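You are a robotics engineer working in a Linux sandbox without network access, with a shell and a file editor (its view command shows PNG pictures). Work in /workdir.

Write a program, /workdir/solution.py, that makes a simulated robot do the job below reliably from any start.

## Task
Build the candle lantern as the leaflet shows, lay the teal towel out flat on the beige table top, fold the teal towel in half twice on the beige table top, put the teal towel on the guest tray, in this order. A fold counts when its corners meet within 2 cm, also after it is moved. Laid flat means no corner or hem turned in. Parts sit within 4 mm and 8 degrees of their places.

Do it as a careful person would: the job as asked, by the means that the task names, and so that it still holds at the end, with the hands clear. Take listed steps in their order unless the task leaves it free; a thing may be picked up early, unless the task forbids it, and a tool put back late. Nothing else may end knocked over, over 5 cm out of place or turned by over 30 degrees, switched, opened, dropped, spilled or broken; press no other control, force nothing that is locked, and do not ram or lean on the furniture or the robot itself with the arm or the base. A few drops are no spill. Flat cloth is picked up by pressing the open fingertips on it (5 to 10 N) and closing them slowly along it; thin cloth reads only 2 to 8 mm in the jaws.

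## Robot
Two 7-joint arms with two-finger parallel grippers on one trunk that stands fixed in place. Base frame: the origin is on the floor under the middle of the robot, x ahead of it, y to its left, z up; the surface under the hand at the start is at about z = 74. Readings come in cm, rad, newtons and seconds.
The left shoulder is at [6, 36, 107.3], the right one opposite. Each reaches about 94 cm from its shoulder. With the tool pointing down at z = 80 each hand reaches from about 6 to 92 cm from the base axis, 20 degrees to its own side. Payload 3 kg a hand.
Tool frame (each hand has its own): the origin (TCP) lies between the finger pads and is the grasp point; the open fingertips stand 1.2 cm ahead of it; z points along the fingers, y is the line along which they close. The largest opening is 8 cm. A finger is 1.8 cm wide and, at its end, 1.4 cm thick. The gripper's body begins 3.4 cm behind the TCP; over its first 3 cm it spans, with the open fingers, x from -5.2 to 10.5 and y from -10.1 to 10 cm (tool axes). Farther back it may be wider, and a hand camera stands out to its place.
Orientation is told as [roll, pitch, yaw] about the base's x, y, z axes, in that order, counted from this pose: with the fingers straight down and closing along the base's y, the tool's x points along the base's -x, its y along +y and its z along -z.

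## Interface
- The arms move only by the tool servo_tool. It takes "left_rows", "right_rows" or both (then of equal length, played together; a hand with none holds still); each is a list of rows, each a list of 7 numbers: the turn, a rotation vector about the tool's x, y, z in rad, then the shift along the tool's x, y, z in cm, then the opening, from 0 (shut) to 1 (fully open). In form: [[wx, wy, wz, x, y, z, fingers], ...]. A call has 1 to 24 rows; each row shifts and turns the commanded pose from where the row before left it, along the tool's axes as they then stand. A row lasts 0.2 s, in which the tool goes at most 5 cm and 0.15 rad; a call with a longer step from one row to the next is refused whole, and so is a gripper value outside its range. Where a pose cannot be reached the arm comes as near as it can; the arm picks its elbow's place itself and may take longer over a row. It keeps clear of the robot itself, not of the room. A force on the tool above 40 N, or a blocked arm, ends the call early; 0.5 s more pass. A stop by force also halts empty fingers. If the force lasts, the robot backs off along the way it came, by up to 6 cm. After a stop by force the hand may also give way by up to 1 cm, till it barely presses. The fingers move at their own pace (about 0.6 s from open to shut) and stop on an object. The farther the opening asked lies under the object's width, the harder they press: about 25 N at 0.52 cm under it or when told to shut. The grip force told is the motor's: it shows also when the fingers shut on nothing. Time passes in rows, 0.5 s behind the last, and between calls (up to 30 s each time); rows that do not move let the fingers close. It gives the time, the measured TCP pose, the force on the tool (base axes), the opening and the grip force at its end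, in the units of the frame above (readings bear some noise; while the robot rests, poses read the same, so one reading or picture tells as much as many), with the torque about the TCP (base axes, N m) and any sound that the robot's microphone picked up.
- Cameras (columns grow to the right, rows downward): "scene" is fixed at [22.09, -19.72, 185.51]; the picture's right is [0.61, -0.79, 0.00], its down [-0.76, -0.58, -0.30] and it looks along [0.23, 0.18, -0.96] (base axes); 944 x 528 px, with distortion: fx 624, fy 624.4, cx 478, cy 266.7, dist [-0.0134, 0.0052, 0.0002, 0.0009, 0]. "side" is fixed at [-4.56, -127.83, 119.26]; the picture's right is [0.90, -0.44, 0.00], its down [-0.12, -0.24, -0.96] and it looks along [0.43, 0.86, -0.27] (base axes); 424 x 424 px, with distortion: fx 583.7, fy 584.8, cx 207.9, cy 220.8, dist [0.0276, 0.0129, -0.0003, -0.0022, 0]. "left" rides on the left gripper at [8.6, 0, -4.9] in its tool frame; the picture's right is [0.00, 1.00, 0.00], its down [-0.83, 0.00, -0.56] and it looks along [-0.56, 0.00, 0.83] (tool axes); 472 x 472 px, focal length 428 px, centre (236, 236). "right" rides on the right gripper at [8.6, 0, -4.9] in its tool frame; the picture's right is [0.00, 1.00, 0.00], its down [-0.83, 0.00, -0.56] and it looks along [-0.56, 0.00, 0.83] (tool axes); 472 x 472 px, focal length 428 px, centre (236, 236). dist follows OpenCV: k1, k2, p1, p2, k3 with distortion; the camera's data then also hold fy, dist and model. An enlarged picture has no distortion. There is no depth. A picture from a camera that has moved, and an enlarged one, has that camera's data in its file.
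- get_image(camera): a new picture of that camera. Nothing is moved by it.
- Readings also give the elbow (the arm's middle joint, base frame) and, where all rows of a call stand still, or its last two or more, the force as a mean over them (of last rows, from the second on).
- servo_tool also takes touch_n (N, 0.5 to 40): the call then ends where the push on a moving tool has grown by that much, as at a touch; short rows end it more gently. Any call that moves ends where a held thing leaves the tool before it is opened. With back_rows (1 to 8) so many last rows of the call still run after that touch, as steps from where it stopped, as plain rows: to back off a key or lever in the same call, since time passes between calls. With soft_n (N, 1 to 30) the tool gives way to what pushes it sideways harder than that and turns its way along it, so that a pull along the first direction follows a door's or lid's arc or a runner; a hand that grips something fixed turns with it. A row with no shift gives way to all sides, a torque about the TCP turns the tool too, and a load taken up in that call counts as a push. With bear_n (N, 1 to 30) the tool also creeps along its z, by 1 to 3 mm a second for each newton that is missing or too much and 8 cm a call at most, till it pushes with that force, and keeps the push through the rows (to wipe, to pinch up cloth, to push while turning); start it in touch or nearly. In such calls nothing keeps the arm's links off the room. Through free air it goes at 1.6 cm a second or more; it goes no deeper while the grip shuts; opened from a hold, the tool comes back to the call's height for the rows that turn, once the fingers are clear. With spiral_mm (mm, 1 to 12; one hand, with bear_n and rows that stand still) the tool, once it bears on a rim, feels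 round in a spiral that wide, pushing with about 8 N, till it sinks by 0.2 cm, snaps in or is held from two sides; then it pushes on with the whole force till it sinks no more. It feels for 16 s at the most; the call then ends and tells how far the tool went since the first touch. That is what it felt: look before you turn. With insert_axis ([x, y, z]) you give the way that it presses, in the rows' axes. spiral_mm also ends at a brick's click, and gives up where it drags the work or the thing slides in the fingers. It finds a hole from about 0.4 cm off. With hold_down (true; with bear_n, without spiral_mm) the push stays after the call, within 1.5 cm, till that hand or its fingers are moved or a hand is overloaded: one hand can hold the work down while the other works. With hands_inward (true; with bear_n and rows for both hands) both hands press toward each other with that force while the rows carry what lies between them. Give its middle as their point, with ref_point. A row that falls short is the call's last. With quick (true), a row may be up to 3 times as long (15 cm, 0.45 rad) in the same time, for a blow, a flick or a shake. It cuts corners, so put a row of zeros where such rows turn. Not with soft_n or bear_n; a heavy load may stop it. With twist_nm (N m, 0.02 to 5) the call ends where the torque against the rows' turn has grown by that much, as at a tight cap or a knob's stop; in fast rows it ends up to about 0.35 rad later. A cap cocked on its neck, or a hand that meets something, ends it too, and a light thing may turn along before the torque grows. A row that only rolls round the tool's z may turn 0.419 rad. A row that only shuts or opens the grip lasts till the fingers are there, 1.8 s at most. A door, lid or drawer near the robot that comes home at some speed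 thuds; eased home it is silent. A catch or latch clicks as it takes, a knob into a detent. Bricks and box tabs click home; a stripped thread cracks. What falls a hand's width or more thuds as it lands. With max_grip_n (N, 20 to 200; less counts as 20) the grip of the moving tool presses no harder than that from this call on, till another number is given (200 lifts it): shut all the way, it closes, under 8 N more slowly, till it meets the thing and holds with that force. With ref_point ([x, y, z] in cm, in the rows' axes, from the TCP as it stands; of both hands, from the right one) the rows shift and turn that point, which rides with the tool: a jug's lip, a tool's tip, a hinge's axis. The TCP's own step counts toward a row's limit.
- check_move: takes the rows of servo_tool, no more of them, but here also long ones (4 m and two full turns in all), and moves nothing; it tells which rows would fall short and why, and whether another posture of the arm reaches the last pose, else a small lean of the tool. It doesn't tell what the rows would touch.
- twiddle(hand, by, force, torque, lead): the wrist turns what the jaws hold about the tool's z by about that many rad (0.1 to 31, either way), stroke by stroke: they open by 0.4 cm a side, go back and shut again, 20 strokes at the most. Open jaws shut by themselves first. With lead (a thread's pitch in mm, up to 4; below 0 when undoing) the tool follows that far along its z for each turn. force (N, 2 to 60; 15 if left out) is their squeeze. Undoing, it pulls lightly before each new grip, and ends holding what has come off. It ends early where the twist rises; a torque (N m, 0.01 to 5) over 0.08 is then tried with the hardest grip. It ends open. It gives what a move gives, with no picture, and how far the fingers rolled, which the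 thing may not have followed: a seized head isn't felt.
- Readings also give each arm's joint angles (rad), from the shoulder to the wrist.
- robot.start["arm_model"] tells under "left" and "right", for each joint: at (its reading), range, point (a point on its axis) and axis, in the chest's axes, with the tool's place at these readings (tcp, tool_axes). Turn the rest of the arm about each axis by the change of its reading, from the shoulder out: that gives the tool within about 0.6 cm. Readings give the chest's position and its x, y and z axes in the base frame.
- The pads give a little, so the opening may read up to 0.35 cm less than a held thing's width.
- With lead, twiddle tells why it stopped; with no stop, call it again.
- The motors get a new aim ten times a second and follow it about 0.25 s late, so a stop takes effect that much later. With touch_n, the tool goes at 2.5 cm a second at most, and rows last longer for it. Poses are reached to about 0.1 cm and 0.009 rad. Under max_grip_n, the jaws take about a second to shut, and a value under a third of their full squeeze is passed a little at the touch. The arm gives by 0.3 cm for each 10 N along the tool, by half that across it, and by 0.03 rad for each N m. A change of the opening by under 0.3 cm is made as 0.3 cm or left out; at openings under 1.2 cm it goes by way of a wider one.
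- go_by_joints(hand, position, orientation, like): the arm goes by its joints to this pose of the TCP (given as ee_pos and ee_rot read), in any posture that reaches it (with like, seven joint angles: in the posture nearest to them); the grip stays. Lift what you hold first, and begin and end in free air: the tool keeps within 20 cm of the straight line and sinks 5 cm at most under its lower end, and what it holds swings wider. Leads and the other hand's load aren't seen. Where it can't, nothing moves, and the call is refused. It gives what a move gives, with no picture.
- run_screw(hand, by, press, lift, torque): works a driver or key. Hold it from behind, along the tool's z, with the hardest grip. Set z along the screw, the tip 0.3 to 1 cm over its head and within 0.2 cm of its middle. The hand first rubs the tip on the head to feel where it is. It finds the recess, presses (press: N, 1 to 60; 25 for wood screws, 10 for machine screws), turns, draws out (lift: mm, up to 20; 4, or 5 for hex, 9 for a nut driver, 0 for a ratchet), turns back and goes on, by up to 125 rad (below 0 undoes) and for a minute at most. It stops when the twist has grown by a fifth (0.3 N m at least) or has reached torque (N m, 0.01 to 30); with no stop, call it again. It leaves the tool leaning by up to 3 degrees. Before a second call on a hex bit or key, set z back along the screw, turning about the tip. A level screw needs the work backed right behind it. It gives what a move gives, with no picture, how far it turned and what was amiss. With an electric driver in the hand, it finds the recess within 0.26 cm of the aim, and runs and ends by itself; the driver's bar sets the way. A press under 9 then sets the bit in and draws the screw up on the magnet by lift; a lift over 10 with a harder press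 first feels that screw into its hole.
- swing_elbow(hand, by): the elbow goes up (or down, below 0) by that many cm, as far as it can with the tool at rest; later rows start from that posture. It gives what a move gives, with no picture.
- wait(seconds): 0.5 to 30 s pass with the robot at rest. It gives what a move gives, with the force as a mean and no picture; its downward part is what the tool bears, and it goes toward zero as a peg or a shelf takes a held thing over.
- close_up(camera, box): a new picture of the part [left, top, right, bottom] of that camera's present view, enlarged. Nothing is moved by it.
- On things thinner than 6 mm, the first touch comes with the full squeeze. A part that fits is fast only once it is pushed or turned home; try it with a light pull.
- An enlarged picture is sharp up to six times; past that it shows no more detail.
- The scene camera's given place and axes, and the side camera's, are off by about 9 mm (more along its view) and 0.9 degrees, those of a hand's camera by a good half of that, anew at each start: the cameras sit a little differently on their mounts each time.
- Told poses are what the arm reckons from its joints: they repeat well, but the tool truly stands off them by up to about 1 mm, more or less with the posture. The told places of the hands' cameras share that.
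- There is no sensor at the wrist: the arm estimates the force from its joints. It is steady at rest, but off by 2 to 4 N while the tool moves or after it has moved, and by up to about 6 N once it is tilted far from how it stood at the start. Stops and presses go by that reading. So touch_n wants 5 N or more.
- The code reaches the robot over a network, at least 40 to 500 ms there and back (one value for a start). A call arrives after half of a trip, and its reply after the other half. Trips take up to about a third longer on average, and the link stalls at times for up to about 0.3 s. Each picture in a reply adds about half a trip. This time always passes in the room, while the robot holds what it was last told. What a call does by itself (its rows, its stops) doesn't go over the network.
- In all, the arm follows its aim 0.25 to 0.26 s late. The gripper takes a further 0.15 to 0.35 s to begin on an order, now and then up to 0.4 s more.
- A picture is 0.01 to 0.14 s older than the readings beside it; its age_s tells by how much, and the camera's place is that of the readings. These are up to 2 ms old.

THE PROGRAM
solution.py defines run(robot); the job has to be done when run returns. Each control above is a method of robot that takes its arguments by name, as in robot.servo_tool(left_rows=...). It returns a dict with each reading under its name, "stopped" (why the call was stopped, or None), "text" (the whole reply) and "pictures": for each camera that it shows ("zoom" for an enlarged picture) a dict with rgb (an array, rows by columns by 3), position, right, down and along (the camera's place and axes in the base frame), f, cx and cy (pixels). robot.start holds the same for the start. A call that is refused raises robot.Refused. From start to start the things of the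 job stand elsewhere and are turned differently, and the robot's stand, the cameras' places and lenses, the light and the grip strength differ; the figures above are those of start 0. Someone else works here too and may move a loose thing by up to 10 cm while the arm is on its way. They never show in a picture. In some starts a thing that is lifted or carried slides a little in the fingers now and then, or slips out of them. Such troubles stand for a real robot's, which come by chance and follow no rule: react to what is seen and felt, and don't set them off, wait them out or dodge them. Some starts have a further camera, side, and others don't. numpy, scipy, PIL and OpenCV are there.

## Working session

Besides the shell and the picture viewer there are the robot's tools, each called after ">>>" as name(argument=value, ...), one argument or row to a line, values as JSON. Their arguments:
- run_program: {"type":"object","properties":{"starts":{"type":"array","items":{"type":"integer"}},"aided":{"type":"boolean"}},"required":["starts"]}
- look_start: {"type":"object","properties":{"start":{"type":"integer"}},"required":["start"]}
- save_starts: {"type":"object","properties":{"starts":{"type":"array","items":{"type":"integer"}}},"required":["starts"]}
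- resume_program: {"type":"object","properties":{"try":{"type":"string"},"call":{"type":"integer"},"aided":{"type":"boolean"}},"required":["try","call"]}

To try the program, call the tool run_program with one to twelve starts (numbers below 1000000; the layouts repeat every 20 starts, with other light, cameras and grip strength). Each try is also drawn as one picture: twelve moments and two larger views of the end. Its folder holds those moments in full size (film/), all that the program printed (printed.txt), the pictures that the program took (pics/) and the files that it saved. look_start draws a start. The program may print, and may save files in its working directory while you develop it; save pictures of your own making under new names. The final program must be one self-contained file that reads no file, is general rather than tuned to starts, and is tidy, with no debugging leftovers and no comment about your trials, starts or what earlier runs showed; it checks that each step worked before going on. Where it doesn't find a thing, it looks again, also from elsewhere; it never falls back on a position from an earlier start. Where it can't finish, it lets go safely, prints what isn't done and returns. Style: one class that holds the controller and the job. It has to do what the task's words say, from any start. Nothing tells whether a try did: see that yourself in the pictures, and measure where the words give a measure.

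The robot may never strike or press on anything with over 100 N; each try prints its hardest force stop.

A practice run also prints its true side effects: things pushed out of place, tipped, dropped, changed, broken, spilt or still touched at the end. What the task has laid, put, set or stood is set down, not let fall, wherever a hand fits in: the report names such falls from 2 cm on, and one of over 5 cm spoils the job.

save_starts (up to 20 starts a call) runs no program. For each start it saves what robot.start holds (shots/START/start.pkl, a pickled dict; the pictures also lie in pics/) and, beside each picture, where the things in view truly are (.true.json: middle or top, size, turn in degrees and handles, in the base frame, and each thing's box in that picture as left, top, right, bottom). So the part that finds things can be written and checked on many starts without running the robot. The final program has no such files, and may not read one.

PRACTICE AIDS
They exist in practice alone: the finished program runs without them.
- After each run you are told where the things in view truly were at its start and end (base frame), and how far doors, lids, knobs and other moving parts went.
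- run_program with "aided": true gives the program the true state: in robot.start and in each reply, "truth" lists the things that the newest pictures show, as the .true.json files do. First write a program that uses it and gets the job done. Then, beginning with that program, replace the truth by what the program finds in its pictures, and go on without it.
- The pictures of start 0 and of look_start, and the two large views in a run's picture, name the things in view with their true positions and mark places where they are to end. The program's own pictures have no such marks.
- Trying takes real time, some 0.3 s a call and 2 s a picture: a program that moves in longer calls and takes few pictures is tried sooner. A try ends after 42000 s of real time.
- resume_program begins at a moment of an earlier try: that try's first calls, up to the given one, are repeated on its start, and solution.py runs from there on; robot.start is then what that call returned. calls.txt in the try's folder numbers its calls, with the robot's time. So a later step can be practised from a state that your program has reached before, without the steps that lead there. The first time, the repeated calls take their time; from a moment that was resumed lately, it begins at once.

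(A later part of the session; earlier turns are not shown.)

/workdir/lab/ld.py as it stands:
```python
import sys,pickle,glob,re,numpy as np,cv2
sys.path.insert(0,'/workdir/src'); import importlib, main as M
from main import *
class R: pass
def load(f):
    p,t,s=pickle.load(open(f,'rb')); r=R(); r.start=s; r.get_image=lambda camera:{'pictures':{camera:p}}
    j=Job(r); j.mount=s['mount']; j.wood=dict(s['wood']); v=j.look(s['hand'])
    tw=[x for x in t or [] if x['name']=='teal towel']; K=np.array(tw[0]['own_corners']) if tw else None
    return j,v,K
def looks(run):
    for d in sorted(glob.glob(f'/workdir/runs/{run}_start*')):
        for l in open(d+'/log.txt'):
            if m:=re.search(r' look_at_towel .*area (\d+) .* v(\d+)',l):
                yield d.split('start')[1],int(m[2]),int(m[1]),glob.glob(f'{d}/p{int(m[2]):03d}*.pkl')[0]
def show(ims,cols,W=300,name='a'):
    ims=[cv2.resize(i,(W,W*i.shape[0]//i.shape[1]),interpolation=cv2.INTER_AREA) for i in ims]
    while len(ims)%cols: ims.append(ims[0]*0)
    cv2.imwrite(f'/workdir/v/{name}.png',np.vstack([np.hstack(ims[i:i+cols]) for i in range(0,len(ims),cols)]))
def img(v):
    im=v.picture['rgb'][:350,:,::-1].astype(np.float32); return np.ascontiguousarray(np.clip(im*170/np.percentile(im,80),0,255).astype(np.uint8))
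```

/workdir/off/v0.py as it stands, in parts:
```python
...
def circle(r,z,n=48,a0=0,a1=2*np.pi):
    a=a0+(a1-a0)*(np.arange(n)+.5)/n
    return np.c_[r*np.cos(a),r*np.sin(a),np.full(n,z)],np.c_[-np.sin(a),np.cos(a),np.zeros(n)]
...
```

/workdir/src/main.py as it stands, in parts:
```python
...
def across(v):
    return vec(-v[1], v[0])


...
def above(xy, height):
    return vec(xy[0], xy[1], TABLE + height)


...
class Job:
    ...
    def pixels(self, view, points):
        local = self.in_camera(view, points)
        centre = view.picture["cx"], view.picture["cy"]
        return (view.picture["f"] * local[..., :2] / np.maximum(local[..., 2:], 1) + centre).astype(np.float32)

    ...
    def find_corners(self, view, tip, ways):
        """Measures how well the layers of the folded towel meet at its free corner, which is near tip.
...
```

```bash
cd /workdir; cat tools/f1.py
```

```text
import sys,re,glob,json,numpy as np
np.set_printoptions(precision=1,suppress=True,floatmode='fixed',linewidth=200)
def vs(s): return [np.array(v.split(),float) for v in re.findall(r'\[([-\d. ]+)\]',s)]
for run in sys.argv[1:]:
 for d in sorted(glob.glob(f'runs/{run}_start*')):
    L=open(d+'/log.txt').read().split('\n')
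    for i,l in enumerate(L):
        if not l.startswith('DATA'): continue
        r=json.loads(l[5:]); K=np.array(r['K'])
        if r['tag']=='flat':
            o=np.argsort(K[:,1]); b=sorted(o[:2],key=lambda i:K[i,0]); t=sorted(o[2:],key=lambda i:K[i,0]); O=[b[0],t[0],t[1],b[1]]; P=r; i0=i; F=K[O]
        if r['tag']=='half':
            blk=L[i0:i]; pin=[x for x in blk if ' pinch ' in x]; rel=[x for x in blk if ' release ' in x]
            if not rel: continue
            H=K[O]; T=vs(pin[0].split('|')[1])[::2]; g=re.findall(r' g(\S+)',pin[0]); T2=vs(rel[0].split('|')[1])[::2]
            # offsets of the pinch from the true midline, and from the long hems
            mn,mf=(F[0]+F[1])[:2]/2,(F[2]+F[3])[:2]/2; u=(mf-mn)/np.linalg.norm(mf-mn); w=np.array([-u[1],u[0]])
            print(d[5:8],d[-2:],f"v{r.get('v')} ps{P['psi']:.2f} n{P['near']:.2f} f{P['far']:.2f} | n{(H[1]-H[0])[:2]} f{(H[2]-H[3])[:2]} | off R{(T[1][:2]-mn)@w:.1f} L{(T[0][:2]-mn)@w:.1f} in R{(T[1][:2]-mn)@u:.1f} L{(mf-T[0][:2])@u:.1f} g{g} dx{T2[1][0]-T[1][0]:.1f} | botN{(H[0]-T2[1])[:2]} topN{(H[1]-T2[1])[:2]} botF{(H[3]-T2[0])[:2]} topF{(H[2]-T2[0])[:2]}",'SHORT'*any('SHORT' in x for x in blk))
```

View /workdir/runs/047_start313/film.png

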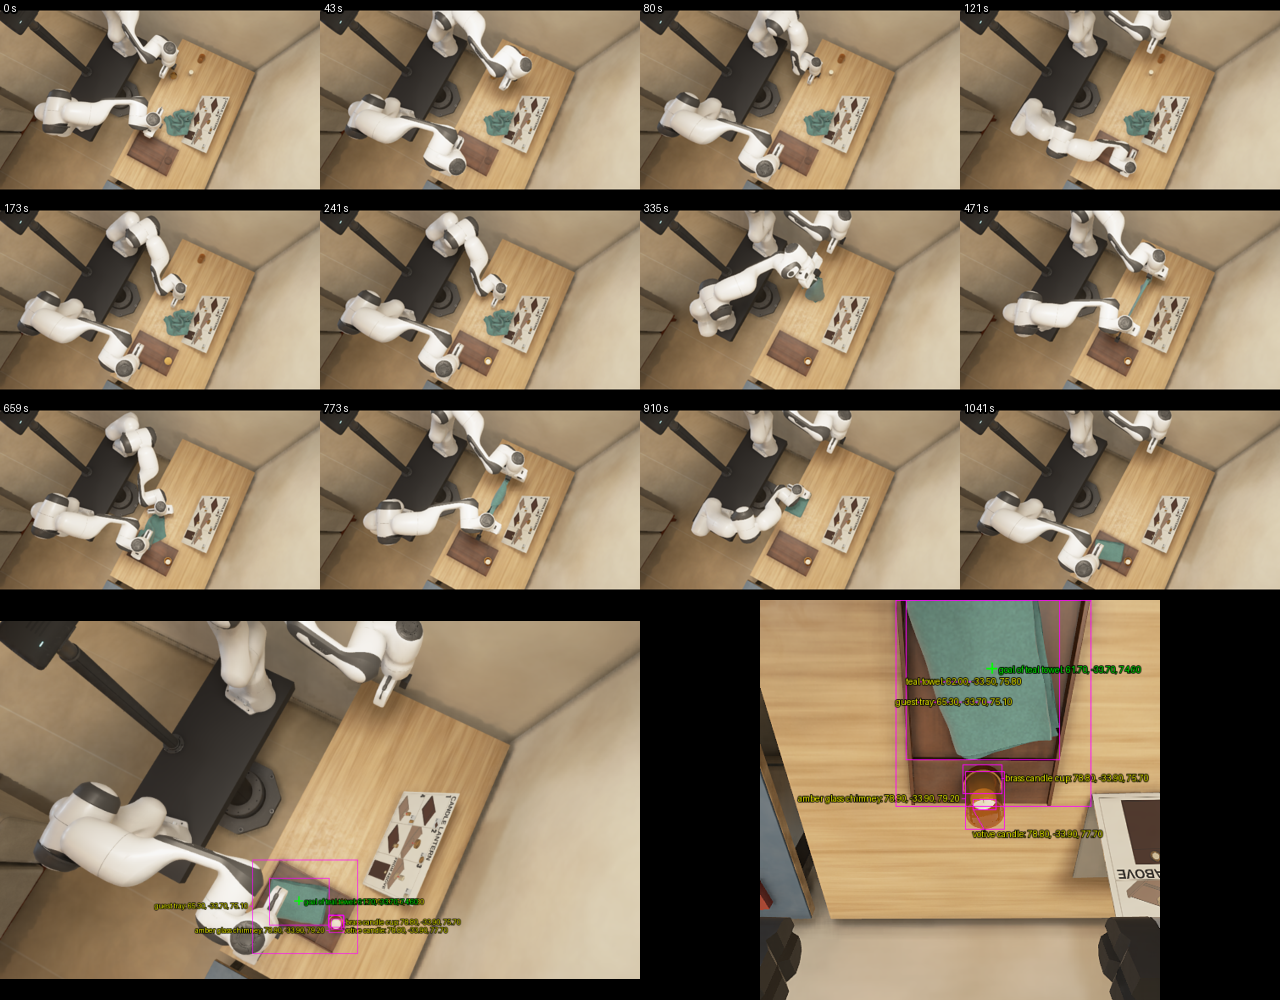

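```bash
cd /workdir
ls runs/046_start160 | head -5; ls runs/046_start160/*.pkl | wc -l; cat lab/k9.py; nproc; free -g | head -2
```

```text
arm.txt
calls.txt
film.png
log.txt
p001_find_tray_r.pkl
62
from ld import *
import json,inspect,textwrap
src=textwrap.dedent(inspect.getsource(Job.find_corners)).replace("return Record(outer","return Record(all=corners-outer,outer")
ns={}; exec(src,vars(M),ns); Job.find_corners=ns['find_corners']
out=[]
for d in sorted(glob.glob('/workdir/runs/04[45]_start*')):
    for l in open(d+'/log.txt'):
        if l.startswith('DATA') and '"meas"' in l:
            r=json.loads(l[5:]); L=np.array(r['K'])[r['O']][:,:2]; f=glob.glob(d+f"/p{r['v']:03d}_*")
            if 'tip' not in r or not f: continue
            j,v,_=load(f[0]); u=np.array(r['u']); ways=np.array([u,-across(u)])
            try: c=j.find_corners(v,above(r['tip'],r['floor']+2),ways)
            except RuntimeError: continue
            D=max(np.linalg.norm(a-b) for a in L for b in L); P=np.vstack([c.all,[0,0]]); pw=max(np.linalg.norm(a-b) for a in P for b in P)
            out.append((d[-3:],r['v'],r['floor'],D,c.spread,pw,c.lag,c.all))
pickle.dump(out,open('meas.pkl','wb'))
A=np.array([o[2:6] for o in out])
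for fl in (0,0.6):
    B=A[(A[:,0]==fl)&(A[:,2]<3)]
    for k,n in((2,'spread'),(3,'pair')): e=B[:,1]-B[:,k]; print(fl,n,len(B),e.mean().round(2),e.std().round(2),np.sort(e)[-5:].round(1),np.sort(e)[:3].round(1))
for o in out:
    if o[5]-o[4]>0.1 and o[4]<2.2: print(o[:3],np.round(o[3:6],1),o[7].round(1).tolist())
2
               total        used        free      shared  buff/cache   available
Mem:               3           0           3           0           0           3
```

```bash
cd /workdir && python3 tools/f1.py 044 045 046 | cut -c1-120
```

```text
044 20 v183 ps-0.13 n0.63 f-0.12 | n[-1.5 -1.9] f[-1.7  1.3] | off R0.8 L0.3 in R3.6 L2.4 g['0.42', '0.72'] dx6.2 | botN
044 23 v57 ps-0.11 n0.63 f-0.07 | n[-1.2  0.8] f[-1.5  2.0] | off R-0.1 L0.2 in R3.6 L2.5 g['0.47', '0.45'] dx-2.1 | bot
044 28 v55 ps-0.12 n0.63 f-0.08 | n[-0.2  0.4] f[0.1 0.7] | off R0.6 L0.4 in R3.4 L2.5 g['0.47', '0.47'] dx2.3 | botN[-2
044 29 v61 ps-0.12 n0.61 f-0.09 | n[-0.8 -0.4] f[-0.6  1.0] | off R-0.2 L-0.1 in R3.2 L2.9 g['0.42', '0.44'] dx-2.8 | bo
044 31 v84 ps-0.12 n0.63 f-0.07 | n[-4.3 -0.3] f[-3.7  5.9] | off R0.7 L0.7 in R3.5 L1.7 g['0.43', '0.61'] dx2.0 | botN[
044 33 v73 ps-0.13 n0.55 f-0.10 | n[-0.3  0.3] f[-0.3  1.0] | off R-0.0 L-0.0 in R3.5 L2.2 g['0.45', '0.46'] dx-1.1 | bo
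044 34 v60 ps-0.12 n0.57 f-0.09 | n[-3.0 -4.0] f[-3.2  1.1] | off R0.7 L0.5 in R3.3 L2.3 g['0.44', '0.41'] dx1.6 | botN[
044 38 v53 ps-0.14 n0.63 f-0.06 | n[-0.7 -0.7] f[-0.7  0.9] | off R0.3 L0.1 in R3.3 L2.8 g['0.4', '0.4'] dx1.1 | botN[-2
045 41 v50 ps0.01 n0.49 f0.27 | n[1.8 0.9] f[ 1.8 -1.0] | off R0.0 L0.1 in R3.4 L2.0 g['0.62', '0.45'] dx2.6 | botN[-3.5
045 41 v61 ps-0.02 n0.50 f0.28 | n[1.4 0.9] f[ 1.4 -1.6] | off R-0.1 L0.1 in R3.7 L2.1 g['0.45', '0.42'] dx2.5 | botN[-3
045 42 v53 ps-0.02 n0.33 f0.35 | n[0.0 0.9] f[0.1 0.6] | off R0.1 L-0.1 in R3.3 L2.8 g['0.44', '0.46'] dx2.3 | botN[-3.3
045 43 v53 ps0.01 n0.33 f0.23 | n[0.1 0.8] f[0.1 0.9] | off R0.0 L0.1 in R3.4 L2.7 g['0.56', '0.41'] dx-1.8 | botN[-3.2 
045 43 v78 ps-0.07 n0.40 f0.38 | n[-0.6 -0.3] f[-0.7  0.6] | off R0.3 L0.1 in R3.2 L2.8 g['0.42', '0.42'] dx-1.3 | botN[
045 44 v57 ps-0.03 n0.29 f0.39 | n[0.3 1.0] f[1.9 2.5] | off R-0.2 L-0.1 in R3.4 L2.7 g['0.55', '0.53'] dx2.2 | botN[-3.
045 44 v71 ps-0.07 n0.39 f0.29 | n[0.1 0.5] f[0.1 0.6] | off R-0.0 L-0.1 in R3.4 L2.7 g['0.55', '0.43'] dx2.2 | botN[-3.
045 45 v52 ps-0.04 n0.32 f0.36 | n[0.1 1.0] f[0.0 0.8] | off R-0.2 L-0.0 in R3.4 L2.4 g['0.42', '0.43'] dx1.8 | botN[-3.
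045 45 v76 ps-0.04 n0.32 f0.39 | n[0.0 0.6] f[-0.2  0.4] | off R-0.3 L0.0 in R3.2 L2.3 g['0.44', '0.43'] dx1.8 | botN[-3
045 47 v55 ps-0.06 n0.40 f0.24 | n[-0.4  0.1] f[-0.7  0.2] | off R0.0 L0.2 in R2.9 L3.0 g['0.44', '0.44'] dx2.8 | botN[-
045 48 v72 ps-0.03 n0.31 f0.23 | n[0.1 1.0] f[0.0 2.1] | off R0.0 L-0.1 in R3.5 L2.6 g['0.42', '0.42'] dx1.5 | botN[-3.3
045 48 v103 ps-0.02 n0.34 f0.30 | n[-0.1  1.0] f[-0.3  0.4] | off R0.2 L0.2 in R3.4 L2.1 g['0.42', '0.43'] dx0.8 | botN[
045 51 v52 ps-0.02 n0.29 f0.36 | n[0.3 1.1] f[0.4 1.0] | off R-0.2 L-0.2 in R3.2 L2.6 g['0.44', '0.57'] dx2.4 | botN[-2.
045 53 v72 ps0.01 n0.44 f0.22 | n[-0.4  0.7] f[-0.5  0.5] | off R-0.1 L0.2 in R3.2 L2.5 g['0.42', '0.42'] dx-0.5 | botN[
045 54 v68 ps-0.02 n0.50 f0.33 | n[0.1 0.3] f[-0.2  0.4] | off R-0.2 L-0.3 in R3.4 L2.6 g['0.52', '0.52'] dx-1.9 | botN[
045 54 v93 ps-0.04 n0.38 f0.38 | n[-0.3  1.1] f[-0.1  0.8] | off R-0.6 L-0.4 in R3.2 L2.7 g['0.55', '0.41'] dx-1.8 | bot
045 56 v67 ps-0.05 n0.35 f0.35 | n[0.0 0.7] f[0.2 0.1] | off R-0.4 L0.0 in R3.1 L2.4 g['0.45', '0.45'] dx1.6 | botN[-2.9
045 56 v95 ps-0.00 n0.46 f0.40 | n[0.4 0.6] f[-0.3  0.5] | off R-0.3 L0.1 in R3.1 L2.9 g['0.42', '0.41'] dx2.6 | botN[-3
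045 59 v53 ps-0.05 n0.40 f0.39 | n[-0.3  0.6] f[-0.7  0.4] | off R0.4 L0.2 in R3.5 L2.2 g['0.44', '0.44'] dx1.1 | botN[-
045 59 v64 ps-0.07 n0.33 f0.36 | n[0.2 0.5] f[-0.2  0.4] | off R0.1 L-0.1 in R3.7 L2.1 g['0.48', '0.51'] dx1.0 | botN[-3
045 59 v79 ps-0.00 n0.33 f0.27 | n[-1.9  2.6] f[-0.3  0.3] | off R-0.2 L0.0 in R3.4 L2.2 g['0.44', '0.44'] dx1.2 | botN[
046 60 v51 ps-0.04 n0.38 f0.33 | n[-0.3  0.7] f[-0.1  0.4] | off R-0.4 L-0.1 in R3.1 L2.6 g['0.42', '0.42'] dx6.2 | botN
046 62 v54 ps-0.04 n0.38 f0.33 | n[0.0 1.0] f[0.3 1.4] | off R-0.3 L-0.3 in R3.3 L2.6 g['0.43', '0.43'] dx0.4 | botN[-3.
046 66 v70 ps-0.04 n0.38 f0.33 | n[-0.4  0.4] f[-0.5  0.7] | off R0.3 L0.1 in R3.2 L2.8 g['0.41', '0.41'] dx0.1 | botN[-
046 68 v55 ps-0.04 n0.38 f0.33 | n[-0.1  1.5] f[-0.4  0.3] | off R-0.1 L0.0 in R3.6 L2.5 g['0.42', '0.45'] dx2.4 | botN[
046 69 v59 ps-0.04 n0.38 f0.33 | n[-0.1  0.9] f[-0.1  0.7] | off R-0.1 L0.0 in R3.1 L2.7 g['0.44', '0.44'] dx-1.0 | botN
046 70 v50 ps-0.04 n0.38 f0.33 | n[-0.1  0.5] f[-0.3  0.7] | off R-0.1 L-0.1 in R3.5 L2.2 g['0.39', '0.59'] dx1.1 | botN
046 72 v53 ps-0.04 n0.38 f0.33 | n[0.2 0.9] f[0.5 0.6] | off R0.0 L0.1 in R3.3 L2.6 g['0.43', '0.61'] dx2.5 | botN[-2.6 
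046 75 v51 ps-0.04 n0.38 f0.33 | n[-2.3 -3.9] f[-2.4  1.6] | off R0.5 L-0.1 in R3.2 L2.6 g['0.52', '0.6'] dx1.8 | botN[-
046 75 v64 ps-0.04 n0.38 f0.33 | n[0.2 0.8] f[0.0 0.8] | off R0.2 L0.0 in R3.3 L2.4 g['0.41', '0.57'] dx1.4 | botN[-2.6 
046 75 v83 ps-0.04 n0.38 f0.33 | n[-0.3  0.8] f[-0.7  0.6] | off R0.2 L0.2 in R3.1 L3.0 g['0.44', '0.6'] dx1.4 | botN[-1
046 78 v62 ps-0.04 n0.38 f0.33 | n[-0.2  0.6] f[-0.2  1.0] | off R-0.0 L0.1 in R3.5 L2.3 g['0.56', '0.41'] dx2.7 | botN[
046 79 v63 ps-0.04 n0.38 f0.33 | n[0.3 1.2] f[0.1 0.4] | off R0.1 L-0.1 in R3.4 L2.4 g['0.55', '0.42'] dx-1.9 | botN[-3.
046 99 v62 ps-0.04 n0.38 f0.33 | n[0.3 0.5] f[0.0 1.6] | off R0.2 L-0.2 in R3.1 L2.3 g['0.52', '0.41'] dx-1.6 | botN[-3.
046 77 v53 ps-0.04 n0.38 f0.33 | n[0.4 0.6] f[0.3 0.8] | off R-0.2 L0.2 in R3.3 L2.4 g['0.53', '0.4'] dx1.6 | botN[-3.2 
046 77 v70 ps-0.04 n0.38 f0.33 | n[0.5 0.9] f[0.4 1.0] | off R0.0 L0.0 in R3.4 L2.4 g['0.4', '0.4'] dx1.6 | botN[-2.6 19
```

```bash
cd /workdir/lab && cat > m1.py <<'EOF'
from ld import *
import json
S=[]
for d in sorted(glob.glob('/workdir/runs/04[456]_start*')):
    for l in open(d+'/log.txt'):
        if l.startswith('DATA') and '"meas"' in l:
            r=json.loads(l[5:]); f=glob.glob(d+f"/p{r['v']:03d}_*")
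            if 'tip' not in r or not f: continue
            L=np.array(r['K'])[r['O']]; S.append(dict(f=f[0],name=d[-3:]+'v%d'%r['v'],L=L,u=np.array(r['u']),tip=np.array(r['tip']),floor=r['floor']))
pickle.dump(S,open('S.pkl','wb'))
print(len(S))
E=[]
for s in S:
    j,v,_=load(s['f']); u=s['u']; ways=np.array([u,-across(u)]); L=s['L']
    try: c=j.find_corners(v,above(s['tip'],s['floor']+2),ways)
    except RuntimeError: print(s['name'],'none'); continue
    cam=np.array(v.picture['position']); off=ways@(cam[:2]-L[3,:2])
    e4=ways@(c.top-L[3,:2]); T=(L[:,:2]-L[0,:2])@ways.T; eo=ways@(c.outer-L[0,:2])-T.min(0)
    D=max(np.linalg.norm(a-b) for a in T for b in T)
    E.append((*e4,*eo,D-c.spread,s['floor'],L[3,2]-L[2,2],*off))
    if abs(e4[0]-0.0)>0.45 or abs(e4[1])>0.7 or D-c.spread>0.35: print(s['name'],s['floor'],'e4',e4.round(1),'eo',eo.round(1),'T',T[1:].round(1).tolist(),'z',L[:,2].round(1),f'D {D:.1f} s {c.spread:.1f} cam',off.round(0))
E=np.array(E); print(np.median(E,0).round(2)); print(E.std(0).round(2))
EOF
python3 m1.py
```

```text
198
120v185 0 e4 [-0.2 -0.4] eo [-0.  -0.1] T [[-1.5, 1.8], [-0.1, -0.4], [1.0, 0.3]] z [0.3 0.3 1.  3.2] D 2.9 s 2.5 cam [-2. -0.]
120v186 0 e4 [-0.1 -0.6] eo [ 0.  -0.1] T [[-1.5, 1.9], [-0.2, -0.5], [0.3, 0.8]] z [0.3 0.4 1.  2.8] D 2.7 s 1.9 cam [-1. -0.]
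141v71 0.6 e4 [-0.  0.] eo [ 0.2 -0.2] T [[1.5, -1.0], [-0.6, -0.1], [1.9, -1.5]] z [0.9 1.5 2.3 2.2] D 2.9 s 2.5 cam [-1.  1.]
141v72 0.6 e4 [-0.1  0.1] eo [ 0. -0.] T [[1.4, -1.0], [-0.6, -0.1], [1.9, -2.0]] z [0.9 1.5 2.1 2.4] D 3.2 s 2.6 cam [-1.  1.]
141v73 0.6 e4 [-0.   0.1] eo [0.1 0. ] T [[1.4, -1.0], [-0.5, -0.1], [1.7, -2.2]] z [0.9 1.5 2.3 2.9] D 3.0 s 2.5 cam [-1.  1.]
141v74 0.6 e4 [-0. -0.] eo [ 0.2 -0. ] T [[1.4, -1.0], [-0.5, -0.1], [2.0, -2.4]] z [0.9 1.5 2.3 2.8] D 3.4 s 2.7 cam [-1.  1.]
141v75 0.6 e4 [ 0. -0.] eo [ 0.1 -0.1] T [[1.4, -0.9], [-0.5, -0.1], [2.6, -2.1]] z [0.9 1.5 2.2 2.5] D 3.6 s 3.2 cam [-2.  1.]
143v84 0 e4 [ 0.  -0.1] eo [ 0.2 -0.3] T [[-0.6, 0.4], [-0.8, -0.8], [1.0, -1.4]] z [0.3 0.8 1.7 2.4] D 2.4 s 1.9 cam [1. 1.]
143v88 0.6 e4 [-0.5  0.3] eo [-0.  -0.1] T [[-0.2, 0.5], [-0.0, -0.8], [1.7, -1.2]] z [0.9 1.4 2.3 2.9] D 2.6 s 1.8 cam [-1. -0.]
143v90 0.6 e4 [ 0.2 -0.3] eo [ 0.1 -0.6] T [[-0.2, 0.4], [-0.0, -0.9], [0.7, -1.1]] z [0.9 1.4 2.1 2.7] D 1.8 s 1.4 cam [1. 0.]
144v60 0 e4 [ 3.2 -0.2] eo [ 0.1 -0.4] T [[0.3, -0.9], [0.2, -1.1], [2.2, -0.9]] z [0.3 1.2 2.1 3.2] D 2.3 s 5.3 cam [-1.  0.]
144v81 0.6 e4 [-0.5  0.2] eo [ 0.  -0.1] T [[0.2, -0.1], [-0.2, -0.5], [0.9, -0.5]] z [1.5 2.  2.8 3.8] D 1.1 s 1.2 cam [-0.  1.]
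148v78 0 e4 [-0.5 -0. ] eo [-0.1 -0.2] T [[0.1, -1.0], [-1.1, -1.0], [1.0, -0.9]] z [0.3 0.8 1.9 3.4] D 2.1 s 1.9 cam [-1.  1.]
148v82 0.6 e4 [-0.5  0.2] eo [-0.   0.1] T [[-0.1, -1.1], [-0.8, -1.2], [1.5, -1.0]] z [0.9 1.3 2.5 4. ] D 2.4 s 2.1 cam [-1.  0.]
151v62 0.6 e4 [-0.5  0.1] eo [-0.1  0.1] T [[0.6, -0.8], [-0.7, -0.7], [1.3, -0.8]] z [0.9 1.3 2.5 2.7] D 2.0 s 2.1 cam [-1.  0.]
153v81 0.6 e4 [-0.5  0.1] eo [-0.1 -0.1] T [[-0.5, -0.3], [-0.5, -1.1], [1.2, -1.1]] z [0.9 1.4 1.9 2.6] D 1.9 s 1.7 cam [-0.  1.]
154v104 0.6 e4 [ 0.5 -0. ] eo [ 0.4 -0.5] T [[-0.2, -0.6], [1.2, -0.8], [3.0, -0.8]] z [1.3 1.9 2.1 5. ] D 3.2 s 3.5 cam [-1.  1.]
156v76 0.6 e4 [-0.2  0.2] eo [0.1 0. ] T [[0.6, -0.8], [-0.1, -1.0], [1.8, -1.5]] z [1.1 1.5 2.2 3.3] D 2.4 s 2.0 cam [-1.  1.]
156v103 0.6 e4 [-0.   0.3] eo [0.1 0.2] T [[0.3, -0.6], [-1.5, 0.2], [-0.4, -0.3]] z [0.9 1.6 2.1 2.6] D 1.9 s 1.4 cam [1. 1.]
162v64 0.6 e4 [-0.3  0.2] eo [0.2 0.1] T [[0.8, -0.3], [0.7, -0.8], [3.2, -0.5]] z [0.9 1.5 2.1 4.2] D 3.3 s 2.8 cam [-2. -0.]
162v65 0.6 e4 [-0.2  0.2] eo [0.3 0. ] T [[0.8, -0.3], [0.7, -0.8], [3.0, -0.6]] z [0.9 1.5 2.1 4. ] D 3.1 s 2.6 cam [-1.  1.]
162v66 0.6 e4 [-0.3  0.3] eo [0.3 0.1] T [[0.7, -0.2], [0.7, -0.7], [3.0, -0.9]] z [0.9 1.5 2.1 4.1] D 3.1 s 2.6 cam [-1.  1.]
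162v67 0.6 e4 [-0.2  0.3] eo [0.3 0.1] T [[0.8, -0.3], [0.7, -0.7], [3.1, -0.9]] z [0.9 1.5 2.1 3.8] D 3.2 s 2.8 cam [-1.  1.]
162v68 0.6 e4 [-0.3  0.3] eo [ 0.3 -0. ] T [[0.7, -0.2], [0.7, -0.7], [2.6, -0.8]] z [0.9 1.6 2.1 4. ] D 2.7 s 2.2 cam [-1.  1.]
169v62 0 e4 [ 0.1 -0. ] eo [-0. -0.] T [[-0.4, -0.6], [-3.2, -1.4], [-1.7, -0.3]] z [0.3 0.8 0.6 1.9] D 3.4 s 1.9 cam [ 0. -0.]
169v63 0 e4 [0.2 0. ] eo [0.1 0. ] T [[-0.4, -0.7], [-3.2, -1.4], [-2.1, -0.6]] z [ 0.3  0.8 -0.5  1.9] D 3.4 s 1.4 cam [0. 0.]
169v67 0.6 e4 [-0. -0.] eo [-0.3  0.1] T [[1.1, -0.5], [-2.2, -1.5], [-0.7, -0.8]] z [0.9 1.4 1.  2.6] D 3.4 s 1.9 cam [-1. -0.]
169v68 0.6 e4 [-0.1 -0.1] eo [-0.1  0.1] T [[1.1, -0.5], [-2.2, -1.4], [-1.6, -0.9]] z [0.9 1.4 1.1 2.3] D 3.4 s 1.2 cam [0. 0.]
172v64 0.6 e4 [-0.6 -0.1] eo [-0.3  0.1] T [[0.1, -0.7], [-0.6, -0.8], [1.4, -0.3]] z [0.9 1.5 2.  4.1] D 2.1 s 1.9 cam [-2. -0.]
172v65 0.6 e4 [-0.6 -0. ] eo [-0.2  0. ] T [[0.1, -0.7], [-0.5, -0.7], [1.2, -0.4]] z [0.9 1.5 2.  4.2] D 1.8 s 1.8 cam [-0.  1.]
199v70 0.6 e4 [-0.6  0.1] eo [-0.2 -0. ] T [[-0.1, -0.5], [-0.8, -0.8], [1.3, -0.7]] z [0.9 1.7 2.4 4.2] D 2.1 s 1.9 cam [-1.  1.]
[-0.06  0.   -0.   -0.05 -0.06  0.    0.9  -1.    0.43]
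[0.31 0.2  0.15 0.21 0.42 0.3  0.66 0.92 0.63]
```

```bash
cd /workdir/lab && cat > m2.py <<'EOF'
from ld import *
S={s['name']:s for s in pickle.load(open('S.pkl','rb'))}
ims=[]
for n in sys.argv[1:]:
    s=S[n]; j,v,_=load(s['f']); im=img(v); P=j.pixels(v,s['L']+[0,0,74]); c=P.mean(0).astype(int); R=85
    im=cv2.copyMakeBorder(im,R,R,R,R,cv2.BORDER_CONSTANT)[c[1]:c[1]+2*R,c[0]:c[0]+2*R]; im=cv2.resize(im,None,fx=2,fy=2,interpolation=cv2.INTER_CUBIC)
    for p,col in zip(P,[(0,0,255),(0,255,255),(255,0,0),(255,255,255)]): cv2.circle(im,tuple(((p-c+R)*2).astype(int).tolist()),3,col,-1)
    cv2.putText(im,n+' z%.1f'%s['L'][3,2],(4,14),0,0.5,(255,255,255)); ims.append(im)
show(ims,4,320)
EOF
python3 m2.py 172v55 172v64 172v66 199v64 199v70 199v71 148v82 162v69; cd ..; head -3 runs/047_start313/calls.txt | cut -c1-200; for s in 301 303 304 305 307 309 311 313 314 315 316 317; do echo -n "$s: "; grep -c . runs/047_start$s/calls.txt; done | tr '\n' ' '
```

```text
1 1.7 s servo_tool
2 4.5 s servo_tool
3 4.8 s get_image
301: 285 303: 505 304: 352 305: 467 307: 314 309: 424 311: 377 313: 434 314: 422 315: 333 316: 344 317: 434 
```

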